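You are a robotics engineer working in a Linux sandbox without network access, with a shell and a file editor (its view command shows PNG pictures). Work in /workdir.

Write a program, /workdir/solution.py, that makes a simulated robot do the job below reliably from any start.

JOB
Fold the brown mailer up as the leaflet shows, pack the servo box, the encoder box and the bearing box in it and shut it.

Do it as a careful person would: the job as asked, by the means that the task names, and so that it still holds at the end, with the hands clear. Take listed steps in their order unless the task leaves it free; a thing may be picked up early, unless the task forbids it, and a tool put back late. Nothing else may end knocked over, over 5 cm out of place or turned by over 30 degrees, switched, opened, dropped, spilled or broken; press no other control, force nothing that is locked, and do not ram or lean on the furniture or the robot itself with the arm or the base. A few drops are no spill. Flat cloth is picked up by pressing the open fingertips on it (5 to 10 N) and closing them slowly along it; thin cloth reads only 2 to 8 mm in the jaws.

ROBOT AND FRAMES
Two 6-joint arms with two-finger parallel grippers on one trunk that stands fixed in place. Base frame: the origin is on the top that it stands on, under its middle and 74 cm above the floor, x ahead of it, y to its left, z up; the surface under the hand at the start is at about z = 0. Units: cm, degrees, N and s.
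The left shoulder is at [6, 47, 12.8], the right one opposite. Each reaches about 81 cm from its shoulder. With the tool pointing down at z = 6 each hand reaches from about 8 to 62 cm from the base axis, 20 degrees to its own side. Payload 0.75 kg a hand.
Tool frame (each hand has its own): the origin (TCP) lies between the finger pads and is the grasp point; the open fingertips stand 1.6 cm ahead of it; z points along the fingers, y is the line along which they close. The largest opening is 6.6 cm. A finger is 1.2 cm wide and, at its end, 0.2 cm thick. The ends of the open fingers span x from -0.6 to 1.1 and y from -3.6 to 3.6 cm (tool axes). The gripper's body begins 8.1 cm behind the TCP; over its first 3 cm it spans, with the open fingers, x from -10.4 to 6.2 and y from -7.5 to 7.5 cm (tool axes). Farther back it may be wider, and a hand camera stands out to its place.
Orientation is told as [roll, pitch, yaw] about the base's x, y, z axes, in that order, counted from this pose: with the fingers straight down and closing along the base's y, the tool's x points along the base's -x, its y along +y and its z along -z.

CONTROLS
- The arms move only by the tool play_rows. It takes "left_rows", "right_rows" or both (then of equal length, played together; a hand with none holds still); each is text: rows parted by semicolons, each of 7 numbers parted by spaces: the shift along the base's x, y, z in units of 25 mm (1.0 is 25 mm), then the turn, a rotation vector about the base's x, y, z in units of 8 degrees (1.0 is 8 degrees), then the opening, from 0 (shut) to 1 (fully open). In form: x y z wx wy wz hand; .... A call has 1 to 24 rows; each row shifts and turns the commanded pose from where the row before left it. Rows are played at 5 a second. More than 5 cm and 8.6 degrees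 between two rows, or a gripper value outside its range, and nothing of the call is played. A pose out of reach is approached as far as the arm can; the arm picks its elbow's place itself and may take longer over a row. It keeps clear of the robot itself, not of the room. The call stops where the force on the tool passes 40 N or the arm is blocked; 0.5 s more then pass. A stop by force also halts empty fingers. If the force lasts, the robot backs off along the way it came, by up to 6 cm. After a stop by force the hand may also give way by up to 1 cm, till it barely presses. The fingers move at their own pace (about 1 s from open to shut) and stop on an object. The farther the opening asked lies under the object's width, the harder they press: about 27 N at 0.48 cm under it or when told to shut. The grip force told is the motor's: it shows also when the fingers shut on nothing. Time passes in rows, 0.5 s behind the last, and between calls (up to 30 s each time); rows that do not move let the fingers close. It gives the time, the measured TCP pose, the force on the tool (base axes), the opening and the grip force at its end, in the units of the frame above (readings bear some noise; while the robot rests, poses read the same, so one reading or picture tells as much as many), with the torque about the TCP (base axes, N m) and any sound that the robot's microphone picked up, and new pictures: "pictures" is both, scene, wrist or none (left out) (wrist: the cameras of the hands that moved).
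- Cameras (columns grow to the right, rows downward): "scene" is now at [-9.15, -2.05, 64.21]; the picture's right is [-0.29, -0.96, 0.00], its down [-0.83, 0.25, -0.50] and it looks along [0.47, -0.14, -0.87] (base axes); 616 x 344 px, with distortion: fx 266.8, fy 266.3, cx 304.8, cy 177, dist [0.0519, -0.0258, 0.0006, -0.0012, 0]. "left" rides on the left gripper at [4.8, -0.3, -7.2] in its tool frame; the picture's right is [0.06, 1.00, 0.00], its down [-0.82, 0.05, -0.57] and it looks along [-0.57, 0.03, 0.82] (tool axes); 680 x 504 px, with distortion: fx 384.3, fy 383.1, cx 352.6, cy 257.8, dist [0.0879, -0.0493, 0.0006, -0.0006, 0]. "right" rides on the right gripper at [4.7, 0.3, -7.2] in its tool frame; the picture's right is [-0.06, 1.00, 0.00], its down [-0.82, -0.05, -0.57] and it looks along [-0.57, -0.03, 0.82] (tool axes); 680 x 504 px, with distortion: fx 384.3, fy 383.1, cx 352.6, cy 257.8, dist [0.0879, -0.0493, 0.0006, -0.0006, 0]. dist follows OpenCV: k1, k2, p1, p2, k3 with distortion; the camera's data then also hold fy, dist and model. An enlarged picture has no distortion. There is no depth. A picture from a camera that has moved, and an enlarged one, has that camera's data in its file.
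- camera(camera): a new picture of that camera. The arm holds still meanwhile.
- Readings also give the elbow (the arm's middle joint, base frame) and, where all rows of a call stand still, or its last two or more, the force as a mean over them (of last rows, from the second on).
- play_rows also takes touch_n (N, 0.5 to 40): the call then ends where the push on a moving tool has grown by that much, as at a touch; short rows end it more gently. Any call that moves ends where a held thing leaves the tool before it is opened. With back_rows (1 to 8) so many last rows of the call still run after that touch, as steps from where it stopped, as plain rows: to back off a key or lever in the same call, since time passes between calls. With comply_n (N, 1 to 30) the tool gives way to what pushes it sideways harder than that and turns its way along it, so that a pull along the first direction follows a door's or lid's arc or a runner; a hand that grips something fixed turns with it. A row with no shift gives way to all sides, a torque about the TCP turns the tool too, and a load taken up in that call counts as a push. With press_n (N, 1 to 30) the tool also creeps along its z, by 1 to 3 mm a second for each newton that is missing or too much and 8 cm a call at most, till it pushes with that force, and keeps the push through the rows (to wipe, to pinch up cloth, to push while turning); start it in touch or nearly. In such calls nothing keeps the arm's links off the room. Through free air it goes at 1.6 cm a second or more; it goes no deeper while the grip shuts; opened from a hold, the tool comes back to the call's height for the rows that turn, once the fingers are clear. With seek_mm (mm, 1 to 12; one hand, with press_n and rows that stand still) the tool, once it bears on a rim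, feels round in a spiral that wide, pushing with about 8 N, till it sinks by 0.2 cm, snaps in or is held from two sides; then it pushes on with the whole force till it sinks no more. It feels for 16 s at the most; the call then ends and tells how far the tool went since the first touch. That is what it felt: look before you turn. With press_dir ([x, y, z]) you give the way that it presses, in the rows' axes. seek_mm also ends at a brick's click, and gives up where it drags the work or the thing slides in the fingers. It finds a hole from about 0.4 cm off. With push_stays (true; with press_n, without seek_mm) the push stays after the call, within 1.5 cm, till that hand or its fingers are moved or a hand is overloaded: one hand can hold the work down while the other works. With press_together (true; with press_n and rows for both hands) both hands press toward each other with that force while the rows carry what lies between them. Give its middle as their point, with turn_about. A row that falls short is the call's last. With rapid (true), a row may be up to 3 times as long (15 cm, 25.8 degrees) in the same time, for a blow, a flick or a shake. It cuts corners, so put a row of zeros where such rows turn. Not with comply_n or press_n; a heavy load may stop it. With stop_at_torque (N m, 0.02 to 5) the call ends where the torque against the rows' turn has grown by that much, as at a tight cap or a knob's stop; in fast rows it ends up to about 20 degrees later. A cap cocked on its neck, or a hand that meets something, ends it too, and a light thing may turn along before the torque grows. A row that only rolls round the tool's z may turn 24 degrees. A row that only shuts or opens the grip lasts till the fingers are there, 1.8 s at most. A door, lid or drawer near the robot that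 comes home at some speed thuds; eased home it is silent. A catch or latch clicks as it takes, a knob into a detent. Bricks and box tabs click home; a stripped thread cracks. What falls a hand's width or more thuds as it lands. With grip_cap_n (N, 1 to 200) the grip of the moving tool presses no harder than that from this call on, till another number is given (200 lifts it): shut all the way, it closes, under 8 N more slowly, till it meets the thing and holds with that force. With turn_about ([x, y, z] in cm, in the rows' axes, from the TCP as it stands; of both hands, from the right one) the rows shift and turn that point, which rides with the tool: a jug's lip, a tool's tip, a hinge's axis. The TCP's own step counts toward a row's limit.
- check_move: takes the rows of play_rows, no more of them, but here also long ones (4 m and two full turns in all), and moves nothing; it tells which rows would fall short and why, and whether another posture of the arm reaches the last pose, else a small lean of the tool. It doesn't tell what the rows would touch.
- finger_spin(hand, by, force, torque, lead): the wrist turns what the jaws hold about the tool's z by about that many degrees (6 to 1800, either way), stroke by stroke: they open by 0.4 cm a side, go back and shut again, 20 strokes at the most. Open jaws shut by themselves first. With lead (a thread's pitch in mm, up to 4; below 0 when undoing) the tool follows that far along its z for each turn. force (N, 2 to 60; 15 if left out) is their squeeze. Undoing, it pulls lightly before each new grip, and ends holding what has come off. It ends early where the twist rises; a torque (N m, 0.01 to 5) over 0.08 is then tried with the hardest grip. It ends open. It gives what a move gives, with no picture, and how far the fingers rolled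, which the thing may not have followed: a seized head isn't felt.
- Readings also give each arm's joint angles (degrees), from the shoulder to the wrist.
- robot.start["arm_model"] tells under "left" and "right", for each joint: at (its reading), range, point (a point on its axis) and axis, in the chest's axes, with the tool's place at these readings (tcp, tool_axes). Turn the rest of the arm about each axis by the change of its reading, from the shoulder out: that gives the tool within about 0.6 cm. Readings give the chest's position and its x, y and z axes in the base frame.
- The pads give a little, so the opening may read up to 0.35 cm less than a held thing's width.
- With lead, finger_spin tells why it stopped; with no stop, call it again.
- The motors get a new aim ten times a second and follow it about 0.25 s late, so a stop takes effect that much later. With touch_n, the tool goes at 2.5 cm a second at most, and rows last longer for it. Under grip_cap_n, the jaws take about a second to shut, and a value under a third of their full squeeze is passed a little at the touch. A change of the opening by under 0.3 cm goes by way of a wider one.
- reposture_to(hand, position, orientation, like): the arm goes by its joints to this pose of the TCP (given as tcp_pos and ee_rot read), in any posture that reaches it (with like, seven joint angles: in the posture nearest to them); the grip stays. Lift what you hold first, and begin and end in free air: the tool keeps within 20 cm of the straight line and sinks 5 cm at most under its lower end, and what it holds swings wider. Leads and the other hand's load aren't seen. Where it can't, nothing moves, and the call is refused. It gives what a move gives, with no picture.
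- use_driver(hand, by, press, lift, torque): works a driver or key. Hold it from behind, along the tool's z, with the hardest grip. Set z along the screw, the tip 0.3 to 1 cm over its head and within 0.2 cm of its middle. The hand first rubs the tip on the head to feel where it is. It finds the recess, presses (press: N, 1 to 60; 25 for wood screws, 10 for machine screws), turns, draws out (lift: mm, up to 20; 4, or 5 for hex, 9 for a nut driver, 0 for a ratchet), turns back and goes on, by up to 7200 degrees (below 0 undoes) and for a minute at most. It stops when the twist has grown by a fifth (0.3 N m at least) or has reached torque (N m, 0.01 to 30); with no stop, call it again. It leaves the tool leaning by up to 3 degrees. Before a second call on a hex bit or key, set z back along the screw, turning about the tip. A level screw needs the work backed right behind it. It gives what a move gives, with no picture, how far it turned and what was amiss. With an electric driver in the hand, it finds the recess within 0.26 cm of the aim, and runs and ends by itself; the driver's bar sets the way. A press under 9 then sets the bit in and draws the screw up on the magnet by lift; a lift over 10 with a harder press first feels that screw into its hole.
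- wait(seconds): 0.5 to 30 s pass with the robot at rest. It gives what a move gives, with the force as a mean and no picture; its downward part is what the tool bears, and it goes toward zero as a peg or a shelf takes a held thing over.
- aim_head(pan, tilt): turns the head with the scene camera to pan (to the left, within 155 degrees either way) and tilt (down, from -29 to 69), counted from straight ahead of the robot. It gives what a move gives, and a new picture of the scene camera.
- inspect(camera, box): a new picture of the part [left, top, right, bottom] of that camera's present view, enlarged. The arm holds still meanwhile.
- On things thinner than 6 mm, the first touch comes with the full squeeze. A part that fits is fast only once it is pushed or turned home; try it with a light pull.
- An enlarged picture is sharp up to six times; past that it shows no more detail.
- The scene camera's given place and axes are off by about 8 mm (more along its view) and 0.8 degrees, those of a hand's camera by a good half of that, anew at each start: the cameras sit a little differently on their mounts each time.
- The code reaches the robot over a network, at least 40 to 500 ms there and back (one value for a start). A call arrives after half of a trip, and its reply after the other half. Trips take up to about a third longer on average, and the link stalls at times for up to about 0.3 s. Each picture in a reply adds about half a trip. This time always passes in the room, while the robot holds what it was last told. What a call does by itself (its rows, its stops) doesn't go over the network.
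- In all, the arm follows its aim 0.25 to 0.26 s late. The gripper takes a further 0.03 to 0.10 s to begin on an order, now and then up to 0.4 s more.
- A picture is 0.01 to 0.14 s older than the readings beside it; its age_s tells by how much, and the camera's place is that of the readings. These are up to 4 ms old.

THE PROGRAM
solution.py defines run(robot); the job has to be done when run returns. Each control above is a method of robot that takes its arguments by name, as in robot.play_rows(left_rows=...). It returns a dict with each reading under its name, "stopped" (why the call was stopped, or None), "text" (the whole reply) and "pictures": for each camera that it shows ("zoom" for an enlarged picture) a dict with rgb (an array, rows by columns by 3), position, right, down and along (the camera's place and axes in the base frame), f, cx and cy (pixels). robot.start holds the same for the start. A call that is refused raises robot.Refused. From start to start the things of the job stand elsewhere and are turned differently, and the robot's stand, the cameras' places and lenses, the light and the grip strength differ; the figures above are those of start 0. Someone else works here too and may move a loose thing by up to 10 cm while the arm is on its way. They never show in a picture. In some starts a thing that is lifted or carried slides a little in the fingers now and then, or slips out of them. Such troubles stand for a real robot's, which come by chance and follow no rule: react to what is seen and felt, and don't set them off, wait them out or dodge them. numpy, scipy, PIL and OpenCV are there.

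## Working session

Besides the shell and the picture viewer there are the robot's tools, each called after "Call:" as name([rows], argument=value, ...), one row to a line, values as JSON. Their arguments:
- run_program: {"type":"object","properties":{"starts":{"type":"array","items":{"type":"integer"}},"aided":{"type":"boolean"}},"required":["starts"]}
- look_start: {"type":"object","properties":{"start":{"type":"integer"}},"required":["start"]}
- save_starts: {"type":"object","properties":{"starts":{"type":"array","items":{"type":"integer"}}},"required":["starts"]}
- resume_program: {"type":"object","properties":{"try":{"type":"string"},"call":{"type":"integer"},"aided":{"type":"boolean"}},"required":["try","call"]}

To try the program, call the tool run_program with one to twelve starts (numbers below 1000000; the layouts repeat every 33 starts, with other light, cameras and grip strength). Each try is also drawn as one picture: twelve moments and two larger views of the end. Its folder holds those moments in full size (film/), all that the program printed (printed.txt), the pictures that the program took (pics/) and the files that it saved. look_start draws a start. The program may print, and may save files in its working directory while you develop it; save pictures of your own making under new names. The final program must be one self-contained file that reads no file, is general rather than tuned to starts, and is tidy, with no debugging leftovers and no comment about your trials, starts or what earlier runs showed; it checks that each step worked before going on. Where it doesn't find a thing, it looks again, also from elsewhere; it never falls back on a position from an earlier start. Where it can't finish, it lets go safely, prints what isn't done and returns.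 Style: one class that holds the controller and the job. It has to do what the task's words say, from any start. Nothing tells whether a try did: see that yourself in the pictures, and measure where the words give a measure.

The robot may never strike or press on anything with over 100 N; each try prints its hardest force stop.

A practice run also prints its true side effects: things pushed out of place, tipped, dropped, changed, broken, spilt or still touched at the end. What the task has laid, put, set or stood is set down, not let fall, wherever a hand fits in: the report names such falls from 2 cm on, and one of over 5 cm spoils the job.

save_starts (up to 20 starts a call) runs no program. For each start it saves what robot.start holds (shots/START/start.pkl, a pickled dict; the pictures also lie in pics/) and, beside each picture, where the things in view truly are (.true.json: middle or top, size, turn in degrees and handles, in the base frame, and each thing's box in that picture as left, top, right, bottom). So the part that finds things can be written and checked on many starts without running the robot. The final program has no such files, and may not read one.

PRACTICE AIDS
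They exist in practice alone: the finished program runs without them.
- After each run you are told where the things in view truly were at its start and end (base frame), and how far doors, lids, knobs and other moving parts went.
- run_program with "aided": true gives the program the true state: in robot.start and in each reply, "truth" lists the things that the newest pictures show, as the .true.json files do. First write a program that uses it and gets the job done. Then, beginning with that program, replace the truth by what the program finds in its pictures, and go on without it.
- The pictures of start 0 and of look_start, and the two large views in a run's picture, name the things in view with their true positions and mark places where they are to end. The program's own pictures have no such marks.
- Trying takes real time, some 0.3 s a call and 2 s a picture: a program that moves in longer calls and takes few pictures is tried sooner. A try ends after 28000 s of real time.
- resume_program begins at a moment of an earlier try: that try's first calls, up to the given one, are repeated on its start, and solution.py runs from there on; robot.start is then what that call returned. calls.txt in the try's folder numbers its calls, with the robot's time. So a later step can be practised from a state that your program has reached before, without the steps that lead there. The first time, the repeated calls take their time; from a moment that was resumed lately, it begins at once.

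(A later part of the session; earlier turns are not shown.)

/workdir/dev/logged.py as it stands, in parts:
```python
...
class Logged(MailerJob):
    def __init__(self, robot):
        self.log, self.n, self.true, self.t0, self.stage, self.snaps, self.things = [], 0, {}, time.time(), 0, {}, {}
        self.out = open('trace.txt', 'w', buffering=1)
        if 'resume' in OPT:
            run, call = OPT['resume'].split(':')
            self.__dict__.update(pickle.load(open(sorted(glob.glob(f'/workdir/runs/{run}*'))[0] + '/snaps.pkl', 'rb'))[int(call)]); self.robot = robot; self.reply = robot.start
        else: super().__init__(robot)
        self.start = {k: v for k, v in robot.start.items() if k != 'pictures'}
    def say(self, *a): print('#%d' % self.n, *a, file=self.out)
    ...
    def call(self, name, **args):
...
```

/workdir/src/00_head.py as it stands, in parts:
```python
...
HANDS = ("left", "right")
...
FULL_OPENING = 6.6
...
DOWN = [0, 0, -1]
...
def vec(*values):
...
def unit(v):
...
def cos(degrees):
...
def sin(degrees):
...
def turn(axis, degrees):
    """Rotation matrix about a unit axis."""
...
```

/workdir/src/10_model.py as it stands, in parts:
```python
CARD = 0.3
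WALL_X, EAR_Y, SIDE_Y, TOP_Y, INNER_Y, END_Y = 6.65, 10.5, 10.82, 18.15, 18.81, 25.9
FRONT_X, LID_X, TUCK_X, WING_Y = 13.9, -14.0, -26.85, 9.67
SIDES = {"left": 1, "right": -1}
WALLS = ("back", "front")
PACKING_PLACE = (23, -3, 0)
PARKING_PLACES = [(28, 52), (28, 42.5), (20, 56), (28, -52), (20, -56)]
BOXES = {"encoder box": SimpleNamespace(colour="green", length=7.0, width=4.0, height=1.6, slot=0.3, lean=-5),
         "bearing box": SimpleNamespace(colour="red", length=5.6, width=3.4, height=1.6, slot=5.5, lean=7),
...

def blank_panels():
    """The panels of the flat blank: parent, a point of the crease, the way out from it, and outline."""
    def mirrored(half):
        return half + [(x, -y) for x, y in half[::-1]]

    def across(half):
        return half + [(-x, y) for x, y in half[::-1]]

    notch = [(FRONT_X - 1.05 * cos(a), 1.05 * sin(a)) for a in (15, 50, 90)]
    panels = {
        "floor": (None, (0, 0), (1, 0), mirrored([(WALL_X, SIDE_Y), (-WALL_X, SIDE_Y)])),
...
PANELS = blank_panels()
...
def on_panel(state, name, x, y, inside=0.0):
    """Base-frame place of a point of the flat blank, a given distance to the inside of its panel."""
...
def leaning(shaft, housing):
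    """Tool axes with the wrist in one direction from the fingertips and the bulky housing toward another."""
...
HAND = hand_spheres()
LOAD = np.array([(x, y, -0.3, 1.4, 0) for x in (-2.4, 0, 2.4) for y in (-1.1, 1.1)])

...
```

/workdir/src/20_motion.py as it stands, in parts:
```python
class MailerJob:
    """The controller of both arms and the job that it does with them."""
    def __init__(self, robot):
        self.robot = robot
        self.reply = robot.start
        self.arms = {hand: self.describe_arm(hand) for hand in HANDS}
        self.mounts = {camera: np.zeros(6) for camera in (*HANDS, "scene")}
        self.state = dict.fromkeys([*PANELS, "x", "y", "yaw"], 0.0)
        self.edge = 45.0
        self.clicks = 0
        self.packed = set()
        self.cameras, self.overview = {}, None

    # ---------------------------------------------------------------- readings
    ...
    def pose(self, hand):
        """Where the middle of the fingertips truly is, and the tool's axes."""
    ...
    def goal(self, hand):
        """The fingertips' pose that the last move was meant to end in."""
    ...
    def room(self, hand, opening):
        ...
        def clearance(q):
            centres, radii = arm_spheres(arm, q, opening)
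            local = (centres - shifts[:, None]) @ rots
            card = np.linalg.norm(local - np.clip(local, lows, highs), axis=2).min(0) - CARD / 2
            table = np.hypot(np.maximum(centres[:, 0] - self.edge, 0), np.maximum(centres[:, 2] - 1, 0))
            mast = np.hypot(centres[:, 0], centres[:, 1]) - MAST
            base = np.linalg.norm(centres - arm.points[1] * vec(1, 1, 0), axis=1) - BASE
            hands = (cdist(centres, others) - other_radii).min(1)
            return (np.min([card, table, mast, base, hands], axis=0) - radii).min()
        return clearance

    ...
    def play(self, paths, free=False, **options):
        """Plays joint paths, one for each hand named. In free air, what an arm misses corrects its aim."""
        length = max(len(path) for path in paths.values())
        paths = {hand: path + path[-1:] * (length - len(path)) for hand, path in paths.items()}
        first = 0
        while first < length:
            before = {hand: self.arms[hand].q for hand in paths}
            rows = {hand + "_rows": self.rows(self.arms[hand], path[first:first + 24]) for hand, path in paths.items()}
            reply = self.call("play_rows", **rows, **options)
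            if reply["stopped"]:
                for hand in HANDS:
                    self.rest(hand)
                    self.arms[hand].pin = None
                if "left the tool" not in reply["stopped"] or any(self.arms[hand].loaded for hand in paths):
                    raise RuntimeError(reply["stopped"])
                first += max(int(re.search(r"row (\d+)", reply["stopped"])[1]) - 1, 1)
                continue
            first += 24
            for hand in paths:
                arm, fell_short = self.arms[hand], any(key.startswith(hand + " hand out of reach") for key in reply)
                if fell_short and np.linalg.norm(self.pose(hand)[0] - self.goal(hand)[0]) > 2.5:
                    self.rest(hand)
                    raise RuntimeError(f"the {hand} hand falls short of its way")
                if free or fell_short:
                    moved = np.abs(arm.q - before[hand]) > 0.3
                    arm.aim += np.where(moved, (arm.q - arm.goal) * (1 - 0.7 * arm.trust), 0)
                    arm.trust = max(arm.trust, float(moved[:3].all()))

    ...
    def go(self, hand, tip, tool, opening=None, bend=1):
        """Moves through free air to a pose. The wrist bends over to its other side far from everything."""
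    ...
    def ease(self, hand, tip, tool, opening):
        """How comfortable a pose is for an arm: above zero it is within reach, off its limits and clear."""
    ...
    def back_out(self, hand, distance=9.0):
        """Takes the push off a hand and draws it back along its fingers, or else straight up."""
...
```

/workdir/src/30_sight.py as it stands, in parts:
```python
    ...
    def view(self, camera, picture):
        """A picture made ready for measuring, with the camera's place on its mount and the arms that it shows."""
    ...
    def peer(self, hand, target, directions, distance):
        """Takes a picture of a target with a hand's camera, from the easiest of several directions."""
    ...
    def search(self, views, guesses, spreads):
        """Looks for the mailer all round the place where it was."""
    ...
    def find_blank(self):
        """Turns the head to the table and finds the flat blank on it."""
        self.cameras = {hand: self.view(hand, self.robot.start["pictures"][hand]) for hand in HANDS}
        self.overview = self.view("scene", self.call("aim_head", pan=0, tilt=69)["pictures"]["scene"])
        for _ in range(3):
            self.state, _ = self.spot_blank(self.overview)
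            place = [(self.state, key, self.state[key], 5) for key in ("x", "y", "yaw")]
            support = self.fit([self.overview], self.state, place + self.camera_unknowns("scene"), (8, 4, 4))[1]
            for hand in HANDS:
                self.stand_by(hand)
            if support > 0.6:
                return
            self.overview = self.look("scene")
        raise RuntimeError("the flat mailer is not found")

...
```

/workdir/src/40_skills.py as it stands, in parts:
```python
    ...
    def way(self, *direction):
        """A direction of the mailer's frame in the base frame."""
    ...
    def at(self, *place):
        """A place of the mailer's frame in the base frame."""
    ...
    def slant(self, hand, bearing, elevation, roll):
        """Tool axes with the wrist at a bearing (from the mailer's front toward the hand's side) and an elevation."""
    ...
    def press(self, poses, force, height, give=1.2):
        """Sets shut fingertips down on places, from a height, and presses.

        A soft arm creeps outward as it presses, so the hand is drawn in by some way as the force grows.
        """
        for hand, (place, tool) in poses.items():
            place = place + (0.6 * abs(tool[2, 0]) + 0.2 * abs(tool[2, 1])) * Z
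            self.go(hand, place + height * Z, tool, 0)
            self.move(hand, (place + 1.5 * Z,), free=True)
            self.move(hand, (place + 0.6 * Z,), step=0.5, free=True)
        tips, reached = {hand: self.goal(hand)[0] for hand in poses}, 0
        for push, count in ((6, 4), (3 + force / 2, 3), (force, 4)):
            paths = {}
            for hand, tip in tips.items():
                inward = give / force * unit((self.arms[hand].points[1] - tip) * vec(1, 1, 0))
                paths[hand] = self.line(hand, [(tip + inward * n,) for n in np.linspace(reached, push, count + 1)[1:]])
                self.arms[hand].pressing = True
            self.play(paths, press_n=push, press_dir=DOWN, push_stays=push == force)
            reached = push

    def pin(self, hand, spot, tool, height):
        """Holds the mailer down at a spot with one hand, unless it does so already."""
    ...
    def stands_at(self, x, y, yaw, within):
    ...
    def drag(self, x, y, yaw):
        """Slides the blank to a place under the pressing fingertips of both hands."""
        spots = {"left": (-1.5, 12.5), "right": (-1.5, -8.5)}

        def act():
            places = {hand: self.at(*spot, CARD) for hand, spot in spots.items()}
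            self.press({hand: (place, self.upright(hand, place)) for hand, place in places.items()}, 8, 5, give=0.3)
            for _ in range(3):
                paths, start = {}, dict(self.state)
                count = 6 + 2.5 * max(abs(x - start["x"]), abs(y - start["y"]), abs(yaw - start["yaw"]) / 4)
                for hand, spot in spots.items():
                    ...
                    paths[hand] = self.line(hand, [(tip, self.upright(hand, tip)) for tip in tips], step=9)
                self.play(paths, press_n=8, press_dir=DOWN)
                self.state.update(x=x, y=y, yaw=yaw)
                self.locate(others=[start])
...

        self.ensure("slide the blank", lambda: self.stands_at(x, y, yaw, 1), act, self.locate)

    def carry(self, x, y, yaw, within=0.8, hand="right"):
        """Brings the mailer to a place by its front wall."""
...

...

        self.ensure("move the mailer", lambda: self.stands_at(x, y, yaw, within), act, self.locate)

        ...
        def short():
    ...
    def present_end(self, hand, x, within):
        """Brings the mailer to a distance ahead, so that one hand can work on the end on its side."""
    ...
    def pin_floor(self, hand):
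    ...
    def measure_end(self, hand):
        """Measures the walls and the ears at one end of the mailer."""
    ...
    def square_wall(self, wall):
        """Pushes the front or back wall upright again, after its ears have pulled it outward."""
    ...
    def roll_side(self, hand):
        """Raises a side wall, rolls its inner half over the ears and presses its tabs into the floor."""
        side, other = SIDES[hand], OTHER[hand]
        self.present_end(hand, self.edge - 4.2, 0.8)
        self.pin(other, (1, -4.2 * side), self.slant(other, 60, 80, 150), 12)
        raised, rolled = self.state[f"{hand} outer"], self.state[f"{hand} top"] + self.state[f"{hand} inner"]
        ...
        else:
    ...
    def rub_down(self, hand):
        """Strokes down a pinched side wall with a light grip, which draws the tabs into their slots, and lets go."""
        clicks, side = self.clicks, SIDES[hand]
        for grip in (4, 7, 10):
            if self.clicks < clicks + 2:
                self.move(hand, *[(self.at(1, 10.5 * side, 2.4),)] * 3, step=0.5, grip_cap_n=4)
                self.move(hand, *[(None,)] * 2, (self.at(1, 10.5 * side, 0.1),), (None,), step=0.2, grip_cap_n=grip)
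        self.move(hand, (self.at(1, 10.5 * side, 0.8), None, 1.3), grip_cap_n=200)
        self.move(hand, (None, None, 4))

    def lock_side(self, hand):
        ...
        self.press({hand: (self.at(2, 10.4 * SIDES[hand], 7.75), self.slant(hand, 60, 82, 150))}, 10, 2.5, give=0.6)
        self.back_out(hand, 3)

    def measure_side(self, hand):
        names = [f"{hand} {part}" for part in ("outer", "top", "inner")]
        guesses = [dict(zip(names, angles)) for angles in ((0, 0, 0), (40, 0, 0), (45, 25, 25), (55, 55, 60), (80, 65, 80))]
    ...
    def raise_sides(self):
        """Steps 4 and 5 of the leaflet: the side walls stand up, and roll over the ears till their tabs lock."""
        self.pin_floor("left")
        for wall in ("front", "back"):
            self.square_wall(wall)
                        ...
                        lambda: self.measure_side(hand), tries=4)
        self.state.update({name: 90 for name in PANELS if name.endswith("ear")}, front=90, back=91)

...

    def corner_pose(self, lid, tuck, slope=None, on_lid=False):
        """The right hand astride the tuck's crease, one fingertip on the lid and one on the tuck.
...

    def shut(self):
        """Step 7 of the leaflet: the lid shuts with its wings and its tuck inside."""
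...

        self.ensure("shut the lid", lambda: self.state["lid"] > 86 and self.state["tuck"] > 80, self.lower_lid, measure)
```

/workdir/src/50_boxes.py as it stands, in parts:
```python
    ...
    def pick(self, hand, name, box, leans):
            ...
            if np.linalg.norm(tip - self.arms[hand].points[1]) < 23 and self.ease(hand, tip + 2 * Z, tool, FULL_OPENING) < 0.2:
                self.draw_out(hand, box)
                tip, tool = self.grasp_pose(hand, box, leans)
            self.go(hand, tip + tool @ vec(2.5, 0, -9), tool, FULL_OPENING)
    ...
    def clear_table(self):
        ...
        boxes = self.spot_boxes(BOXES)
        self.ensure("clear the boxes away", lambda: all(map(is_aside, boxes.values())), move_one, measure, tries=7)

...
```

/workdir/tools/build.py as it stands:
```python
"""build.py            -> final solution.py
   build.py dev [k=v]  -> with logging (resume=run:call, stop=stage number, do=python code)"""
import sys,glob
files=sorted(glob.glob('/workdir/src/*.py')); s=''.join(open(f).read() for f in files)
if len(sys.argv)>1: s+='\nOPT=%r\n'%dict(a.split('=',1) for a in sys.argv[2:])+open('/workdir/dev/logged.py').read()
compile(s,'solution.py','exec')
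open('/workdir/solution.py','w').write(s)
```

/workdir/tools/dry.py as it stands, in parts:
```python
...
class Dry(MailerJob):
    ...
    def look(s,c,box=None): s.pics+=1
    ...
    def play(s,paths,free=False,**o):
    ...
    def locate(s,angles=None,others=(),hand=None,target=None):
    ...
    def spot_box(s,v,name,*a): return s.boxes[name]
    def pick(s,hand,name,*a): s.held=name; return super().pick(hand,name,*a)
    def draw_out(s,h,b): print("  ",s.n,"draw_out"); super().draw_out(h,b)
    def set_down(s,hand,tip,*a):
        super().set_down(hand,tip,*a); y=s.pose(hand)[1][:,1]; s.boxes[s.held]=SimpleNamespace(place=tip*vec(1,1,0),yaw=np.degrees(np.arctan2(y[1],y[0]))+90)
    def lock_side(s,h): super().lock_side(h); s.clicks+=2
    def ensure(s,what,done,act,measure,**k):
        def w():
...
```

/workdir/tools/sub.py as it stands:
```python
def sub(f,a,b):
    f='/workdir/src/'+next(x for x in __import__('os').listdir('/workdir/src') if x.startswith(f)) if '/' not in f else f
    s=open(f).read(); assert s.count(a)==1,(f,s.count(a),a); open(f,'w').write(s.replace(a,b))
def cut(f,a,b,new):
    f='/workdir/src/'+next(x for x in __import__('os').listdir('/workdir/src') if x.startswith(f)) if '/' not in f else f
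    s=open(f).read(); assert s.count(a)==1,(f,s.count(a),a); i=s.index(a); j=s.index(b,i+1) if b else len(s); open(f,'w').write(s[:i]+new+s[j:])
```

```bash
cd /workdir && cat > /tmp/spring.py <<'E'
hand='right'; side=-1
mv=MailerJob.move
def move(self,h,*poses,**k):
    if k.get('step')==.3 and len(poses)==5: poses=poses[:2]
    mv(self,h,*poses,**k)
rd=MailerJob.rub_down
MailerJob.move=move; MailerJob.rub_down=lambda s,h:s.move(h,(None,None,5))
d.roll_side('right'); d.measure_side('right')
MailerJob.move=mv; MailerJob.rub_down=rd
def T(s): d.look('scene'); d.say(s,*['%s=%.0f'%(short(k),v) for k,v in d.true.items() if k.startswith('right') and 'wing' not in k or k in WALLS])
T('sprung')
E
cat /tmp/spring.py > /tmp/x.py; cat >> /tmp/x.py <<'E'
d.pin('left', (1, -4.2 * side), d.slant('left', 60, 80, 150), 12)
def outer(a,r=4.5):
    y,z=SIDE_Y+r*cos(a)+.4*sin(a),CARD/2+r*sin(a)-.4*cos(a)
    return d.at(1,side*y,z),d.slant(hand,90,25,90),0
tip,tool,_=outer(45)
d.go(hand,tip+d.way(0,side*7,2),tool,0)
for a in (50,60,70,80,88):
    d.move(hand,outer(a),step=.5); T(a)
d.call('wait',seconds=3); T('wait')
d.look(hand)
for a in (75,60,45):
    d.move(hand,outer(a),step=.5); T(a)
E
python3 tools/build.py dev resume=059_start1:397 do=/tmp/x.py
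```

```text
(no output)
```

Call:
resume_program(try="059_start1", call=397, aided=true)

```text
start 1: the program ran to its end; ended at 939 s after 46 calls; force stops 0; side effects: spares is still touched; picture: runs/062_start1/film.png
truly, at the start (base frame, cm): brown mailer middle [19.6, -4.1, 0.2], turned 90.0 degrees; servo box middle [28.1, -50.8, 0.9], turned 49.0 degrees; brown mailer inside top [19.2, -4.2, 0.3], turned 90.0 degrees; encoder box middle [31.8, 18.3, 0.8], turned 112.0 degrees; bearing box middle [1.8, 20.1, 0.8], turned 39.0 degrees; brown mailer right front ear middle [29.6, 9.4, 0.2], turned to -0.0 degrees (shut 90.0, open 0.0); brown mailer right outer wall middle [19.4, 10.4, 0.2], turned to -0.0 degrees (shut 90.0, open 0.0); brown mailer front wall middle [29.8, -4.1, 0.2], turned to 0.0 degrees (shut 90.0, open 0.0); brown mailer right wall top middle [19.4, 14.3, 0.2], turned to 0.0 degrees (shut 90.0, open 0.0); brown mailer left front ear middle [29.8, -17.6, 0.2], turned to -0.0 degrees (shut 90.0, open 0.0); brown mailer right inner wall middle [19.4, 18.3, 0.2], turned to 0.0 degrees (shut 90.0, open 0.0); brown mailer left inner wall middle [19.7, -26.6, 0.2], turned to 0.0 degrees (shut 90.0, open 0.0); brown mailer left wall top middle [19.7, -22.6, 0.2], turned to 0.0 degrees (shut 90.0, open 0.0); brown mailer left outer wall middle [19.7, -18.6, 0.2], turned to 0.0 degrees (shut 90.0, open 0.0); brown mailer right back ear middle [9.3, 9.3, 0.2], turned to 0.0 degrees (shut 90.0, open 0.0); brown mailer back wall middle [9.2, -4.2, 0.2], turned to -0.0 degrees (shut 90.0, open 0.0)
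truly, at the end (base frame, cm): brown mailer middle [34.6, 0.2, 0.2], turned 93.0 degrees; servo box middle [28.1, -50.8, 0.9], turned 49.0 degrees; brown mailer inside top [34.2, 0.2, 0.3], turned 93.0 degrees; encoder box middle [28.5, 51.9, 0.8], turned -180.0 degrees; bearing box middle [28.0, 42.5, 0.8], turned 0.0 degrees; brown mailer left outer wall middle [35.2, -13.0, 3.0], turned to 50.7 degrees (shut 90.0, open 0.0); brown mailer left wall top middle [35.3, -15.2, 6.2], turned to 44.8 degrees (shut 90.0, open 0.0); brown mailer left inner wall middle [35.2, -13.1, 9.4], turned to 30.9 degrees (shut 90.0, open 0.0); brown mailer right back ear middle [30.5, 10.5, 3.7], turned to 90.3 degrees (shut 90.0, open 0.0); brown mailer front wall middle [41.3, 0.5, 3.8], turned to 89.1 degrees (shut 90.0, open 0.0); brown mailer back wall middle [28.0, -0.1, 3.8], turned to 90.4 degrees (shut 90.0, open 0.0); brown mailer right outer wall middle [34.0, 14.7, 0.2], turned to 0.0 degrees (shut 90.0, open 0.0); brown mailer left lid wing middle [28.6, -12.6, 14.0], turned to 0.4 degrees (shut 90.0, open 0.0); brown mailer right wall top middle [33.8, 18.6, 0.2], turned to 0.6 degrees (shut 90.0, open 0.0); brown mailer lid middle [28.1, -0.1, 14.0], turned to 0.2 degrees (shut 90.0, open 0.0); brown mailer right lid wing middle [27.5, 12.3, 14.0], turned to 0.1 degrees (shut 90.0, open 0.0)
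truly, parts that move: brown mailer right front ear turns from 90 (shut) to 0 (open) degrees: -0 at the start, -0 to 88.6 on the way, 88.6 at the end; brown mailer right outer wall turns from 90 (shut) to 0 (open) degrees: -0 at the start, -0 to -0 on the way, 0 at the end; brown mailer front wall turns from 90 (shut) to 0 (open) degrees: 0 at the start, 0 to 89.1 on the way, 89.1 at the end; brown mailer right wall top turns from 90 (shut) to 0 (open) degrees: 0 at the start, 0 to 0.6 on the way, 0.6 at the end; brown mailer left front ear turns from 90 (shut) to 0 (open) degrees: -0 at the start, -0 to 89.6 on the way, 89.6 at the end; brown mailer right inner wall turns from 90 (shut) to 0 (open) degrees: 0 at the start, 0 to 0.6 on the way, 0.6 at the end; brown mailer left inner wall turns from 90 (shut) to 0 (open) degrees: 0 at the start, -0.1 to 82.3 on the way, 30.9 at the end; brown mailer left wall top turns from 90 (shut) to 0 (open) degrees: 0 at the start, 0 to 99.4 on the way, 44.8 at the end
```

```bash
cd /workdir; cat runs/062*/trace.txt | cut -c1-200
```

```text
#415    measure_s x=34.5 y=0.4 yaw=3 Router=39 Rtop=33(-11) Rinner=42(+13)  
#416 sprung front=89 RfrontE=90 Rinner=30 Rtop=44 Router=39 back=91 RbackE=89
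#423    pin x=34.6 y=0.4 yaw=3 Rtop!44 Rinner!30  
#426 50 front=89 RfrontE=90 Rinner=30 Rtop=44 Router=50 back=90 RbackE=89
#428 60 front=89 RfrontE=90 Rinner=30 Rtop=44 Router=62 back=90 RbackE=89
#430 70 front=89 RfrontE=90 Rinner=30 Rtop=44 Router=71 back=90 RbackE=89
#432 80 front=89 RfrontE=90 Rinner=30 Rtop=44 Router=81 back=90 RbackE=89
#434 88 front=89 RfrontE=90 Rinner=31 Rtop=44 Router=89 back=90 RbackE=89
#436 wait front=89 RfrontE=90 Rinner=31 Rtop=44 Router=90 back=90 RbackE=89
#439 75 front=89 RfrontE=90 Rinner=31 Rtop=45 Router=74 back=90 RbackE=89
#441 60 front=89 RfrontE=90 Rinner=31 Rtop=45 Router=60 back=90 RbackE=89
#443 45 front=89 RfrontE=90 Rinner=31 Rtop=45 Router=51 back=90 RbackE=89
#443 END x=35 y=0 yaw=3 tilt=0 LfrontE=89 Louter=0 front=89 Ltop=1 RfrontE=90 Linner=1 Rinner=31 Rtop=45 Router=51 LbackE=90 back=90 RbackE=89 Lwing=0 lid=0 Rwing=0 tuck=-0 real=133
```

```bash
cd /workdir && python3 - <<'E'
exec(open('/workdir/tools/sub.py').read())
# sides
sub('20','''        self.packed = set()
''','''        self.locked, self.packed = set(), set()
''')
cut('40','''        clicks, side = self.clicks, SIDES[hand]
        for grip in (4, 7, 10):''','''        self.move(hand, (self.at(1, 10.5 * side, 0.8), None, 1.3)''','''        clicks, side = self.clicks, SIDES[hand]
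        for grip in (4, 7, 10):
            self.move(hand, *[(self.at(1, 10.5 * side, 2.4),)] * 3, step=0.5, grip_cap_n=4)
            self.move(hand, *[(None,)] * 2, (self.at(1, 10.5 * side, 0.1),), (None,), step=0.2, grip_cap_n=grip)
            if self.clicks >= clicks + 2:
                self.locked.add(hand)
                break
''')
sub('40','''        self.back_out(hand, 3)

    def measure_side''','''        self.back_out(hand, 3)
        self.locked.add(hand)

    def measure_side''')
sub('40','''        self.present_end(hand, self.edge - 4.2, 0.8)
''','''        self.locked.discard(hand)
        self.present_end(hand, self.edge - 4.2, 0.8)
''')
cut('40','''        self.pin_floor("left")
        for wall in ("front", "back"):''','''        self.state.update({name: 90 for name in PANELS if name.endswith("ear")}''','''        def square():
            self.pin_floor("left")
            for wall in WALLS[::-1]:
                if self.state[wall] < 89:
                    self.square_wall(wall)

        def is_rolled(hand):
            return self.state[f"{hand} outer"] > 84 and self.state[f"{hand} top"] + self.state[f"{hand} inner"] > 168

        self.ensure("set the walls upright", lambda: all(self.state[wall] > 86.5 for wall in WALLS), square,
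                    lambda: self.measure_end("right"))
        for hand in ("right", "left"):
            self.ensure(f"lock the {hand} side wall", lambda: is_rolled(hand) and hand in self.locked,
                        lambda: self.lock_side(hand) if is_rolled(hand) else self.roll_side(hand),
                        lambda: self.measure_side(hand), tries=4)
''')
# drag
sub('40','for hand, place in places.items()}, 8, 5, give=0.3)','for hand, place in places.items()}, 5, 5, give=0.3)')
sub('40','self.play(paths, press_n=8, press_dir=DOWN)','self.play(paths, press_n=5, press_dir=DOWN)')
sub('40','''lambda: self.stands_at(x, y, yaw, 1), act, self.locate)''','''lambda: self.stands_at(x, y, yaw, 1), act, self.locate, tries=4)''')
sub('40','''        for push, count in ((6, 4), (3 + force / 2, 3), (force, 4)):''','''        for push, count in ((6, 4), (3 + force / 2, 3), (force, 4)) if force > 6 else ((force, 12),):''')
# lid
cut('40','''    def corner_pose(''','''    def shut(self):''','''    def corner_pose(self, lid, tuck, slope=None):
        """The right hand astride the tuck's crease, one fingertip on the tuck and one on or over the lid.

        With a slope for the line between the fingertips, the hand is wide open and only the one on the lid touches.
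        """
        state = {**self.state, "back": 90, "lid": lid, "tuck": tuck}
        rear, front = on_panel(state, "lid", TUCK_X + 4.3, 0, -0.25), on_panel(state, "tuck", TUCK_X - 4.3, 0, -0.25)
        span = front - rear
        if slope is not None or span[2] > 0:
            span = FULL_OPENING * self.way(cos(slope or 0), 0, sin(slope or 0))
        opening, right = min(np.linalg.norm(span), FULL_OPENING), self.way(0, -1, 0)
        tool = leaning(cos(14) * np.cross(right, unit(span)) + sin(14) * right, -right)
        return (front - opening / 2 * unit(span) if slope is None else rear + span / 2), tool, opening

    def lower_lid(self):
        """With the left hand behind the mailer, the right one bends the tuck in, leads it inside and presses the lid home."""
        self.carry(*PACKING_PLACE, within=1.5 if self.state["lid"] < 20 else 9)
        stop = self.at(-7.1, 0, 4.5)
        self.go("left", stop + self.way(-3.5, 12, 3), self.slant("left", 122, 26, 95), 0)
        self.move("left", (stop + self.way(-2, 3, 0),), (stop + self.way(-1.2, 0, 0),), free=True)
        self.move("left", (stop,), step=0.4)
        self.locate()
        lid, tuck = self.state["lid"], self.state["tuck"]
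        legs = [[(lid, tuck), (4, 70), (8, 78), (14, 85), (20, 90)], [(27, 93), (35, 95), (42, 97)],
                [(45, 102), (48, 110), (50, 116)], [(54, 117), (57, 117)], [(61, 117), (66, 114)],
                [(68, 110, -24), (71, 105, -12), (76, 100, -2)], [(85, 95, 6), (95, 90, 10)]]
        if lid > 65 and tuck > 80:
            legs = [[(lid, tuck, -2)], legs[-1]]
        legs = [[(max(angle, lid), *rest) for angle, *rest in leg] for leg in legs]
        tip, tool, opening = self.corner_pose(*legs[0][0])
        self.go("right", tip + 4.5 * Z, tool, opening)
        self.move("right", (tip + 2 * Z,), free=True)
        lag = np.zeros(3)
        for leg in legs:
            poses = [self.corner_pose(*angles) for angles in leg]
            self.move("right", *((tip + lag, tool, opening) for tip, tool, opening in poses), step=0.6)
            lag += 0.6 * (poses[-1][0] - self.pose("right")[0])
        self.call("wait", seconds=20)
        self.move("right", (self.goal("right")[0] + 3 * Z,), step=0.3)
        self.state.update(lid=91, tuck=89)
        self.back_out("right", 6)
        self.move("left", (stop + self.way(-2, 3, 0),), (stop + self.way(-3.5, 12, 3),), free=True)

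''')
sub('40','self.state["lid"] > 86 and','self.state["lid"] > 85.5 and')
# slips
sub('20','''                if "left the tool" not in reply["stopped"] or any(self.arms[hand].loaded for hand in paths):
                    raise RuntimeError(reply["stopped"])
''','''                if "left the tool" not in reply["stopped"]:
                    raise RuntimeError(reply["stopped"])
                for hand in paths:
                    if self.arms[hand].loaded:
                        self.arms[hand].loaded = False
                        raise RuntimeError("the box has slipped from the fingers")
''')
sub('20','''            return (np.min([card, table, mast, base, hands], axis=0) - radii).min()
''','''            overhang = centres[len(HAND), 0] + 2 - self.edge if arm.loaded else -np.inf
            return min((np.min([card, table, mast, base, hands], axis=0) - radii).min(), -overhang)
''')
sub('10','''LOAD = np.array([(x, y, -0.3, 1.4, 0) for x in (-2.4, 0, 2.4) for y in (-1.1, 1.1)])''','''LOAD = np.array([(x, y, -0.3, 1.4, 0) for x in (0, -2.4, 2.4) for y in (-1.1, 1.1)])''')
cut('10','BOXES = {','\n\ndef blank_panels','''BOXES = {"servo box": SimpleNamespace(colour="blue", length=6.2, width=4.4, height=1.7, slot=-5.2, lean=-7),
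         "encoder box": SimpleNamespace(colour="green", length=7.0, width=4.0, height=1.6, slot=0.3, lean=-5),
         "bearing box": SimpleNamespace(colour="red", length=5.6, width=3.4, height=1.6, slot=5.5, lean=7)}
''')
cut('50','    def draw_out(','    def pick(','''    def draw_out(self, hand, name, box):
        """Slides a box that lies too near an arm's base to be grasped outward, under the fingertips."""
        outward = (box.place - self.arms[hand].points[1]) * vec(1, 1, 0)
        distance, outward = np.linalg.norm(outward), unit(outward)
        box = self.spot_box(self.peer(hand, box.place, [Z + 0.6 * outward], 22), name, box.place, (12, 12))
        if box is None:
            raise RuntimeError(f"the {name} is no longer where it was")
        place, shift = box.place + max(13.6 - distance, -0.4) * outward + 1.5 * Z, 7 * unit(outward + X)
        tools = [leaning(cos(15) * Z + sin(15) * outward, turn(Z, yaw) @ X) for yaw in range(0, 360, 45)]
        self.press({hand: (place, max(tools, key=lambda tool: self.ease(hand, place + Z, tool, 0)))}, 5, 6, give=0)
        self.move(hand, (self.goal(hand)[0] + shift,), step=0.4, press_n=5, press_dir=DOWN)
        self.back_out(hand, 4)
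        box.place = box.place + shift
        return box

''')
sub('50','                self.draw_out(hand, box)\n','                box = self.draw_out(hand, name, box)\n')
sub('30','''        self.cameras = {hand: self.view(hand''','''        for errors in (*self.mounts.values(), *(arm.offsets for arm in self.arms.values())):
            errors[:] = 0
        self.cameras = {hand: self.view(hand''')
sub('/workdir/tools/dry.py','def draw_out(s,h,b): print("  ",s.n,"draw_out"); super().draw_out(h,b)','def draw_out(s,*a): print("  ",s.n,"draw_out"); return super().draw_out(*a)')
sub('/workdir/tools/dry.py','    def lock_side(s,h): super().lock_side(h); s.clicks+=2\n','')
E
grep -n "self.cameras = " -B3 -A3 src/30_sight.py; python3 tools/dry.py 11 1
```

```text
265-        """Turns the head to the table and finds the flat blank on it."""
266-        for errors in (*self.mounts.values(), *(arm.offsets for arm in self.arms.values())):
267-            errors[:] = 0
268:        self.cameras = {hand: self.view(hand, self.robot.start["pictures"][hand]) for hand in HANDS}
269-        self.overview = self.view("scene", self.call("aim_head", pan=0, tilt=69)["pictures"]["scene"])
270-        for _ in range(3):
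271-            self.state, _ = self.spot_blank(self.overview)
   11 draw_out
   11 left ['go', 'fold_back_wall'] folded 163 [ 60.  13. 163. -27. -75.  -9.]
   11 left ['fold_back_wall', 'w'] folded 166 [ 52.   6. 166. -29. -74. -17.]
   11 left ['go', 'press'] folded 163 [ 25. -10. 115.   0. -35.   0.]
   11 left ['stow', 'w'] reach 57 [64. 39. 58. 17. 86. 61.]
The mailer is folded, packed and shut.
11 calls 466 pics 84 20s
   1 left ['go', 'press'] hands 0.5 [51. 30. 64.  9. 82. 83.]
The mailer is folded, packed and shut.
1 calls 451 pics 81 20s
```

```bash
cd /workdir && python3 - <<'E'
exec(open('/workdir/tools/sub.py').read())
sub('30','''        self.cameras = {hand: self.view(hand, self.robot.start["pictures"][hand]) for hand in HANDS}
''','')
sub('20','''        self.cameras, self.overview = {}, None
''','''        self.cameras = {hand: self.view(hand, robot.start["pictures"][hand]) for hand in HANDS}
        self.overview = None
''')
sub('/workdir/dev/logged.py',"self.robot = robot; self.reply = robot.start","self.robot = robot; self.reply = robot.start; self.__dict__.setdefault('locked', set())")
E
cat > tools/tr.py <<'E'
"""tr.py RUN [all]: the unusual lines of each start's trace"""
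import sys,glob,re
for f in sorted(glob.glob(f'/workdir/runs/{sys.argv[1]}*/trace.txt')):
    print('--',f.split('/')[-2]); last=None
    for l in open(f):
        l=re.sub(r' real=\d+','',l.rstrip()); l=re.sub(r'; the commanded.*|: the force on the tool.*','',l); w=l.split()
        if len(w)<2: print(l); continue
        key=re.sub(r' t=\d+','',' '.join(w[1:]))
        head=' t=' in l
        if head and key not in('move the mailer','slide the blank','clear the boxes away'):
            if key==last: print(l[:60],'AGAIN')
            last=key
        elif head or w[1]=='==' or 'HEARD click' in l: pass
        elif len(sys.argv)>2 and w[1] not in('act','ensure','pin','measure') or re.search(r'STOP|TROUBLE|SHORT|REFUSED|CRASH|END|sup |err|TILT|HEARD|calibrated|\([+-]\d\d\)|\([+-][1-9]\.',l) or not l.startswith('#'): print(l[:190])
E
python3 tools/dry.py 4 && python3 tools/build.py dev
```

```text
   4 left ['fold_back_wall', 'w'] folded 165 [ 54.   6. 165. -26. -73. -18.]
   4 left ['stow', 'w'] reach 57 [64. 39. 58. 17. 86. 61.]
The mailer is folded, packed and shut.
4 calls 455 pics 83 18s
```

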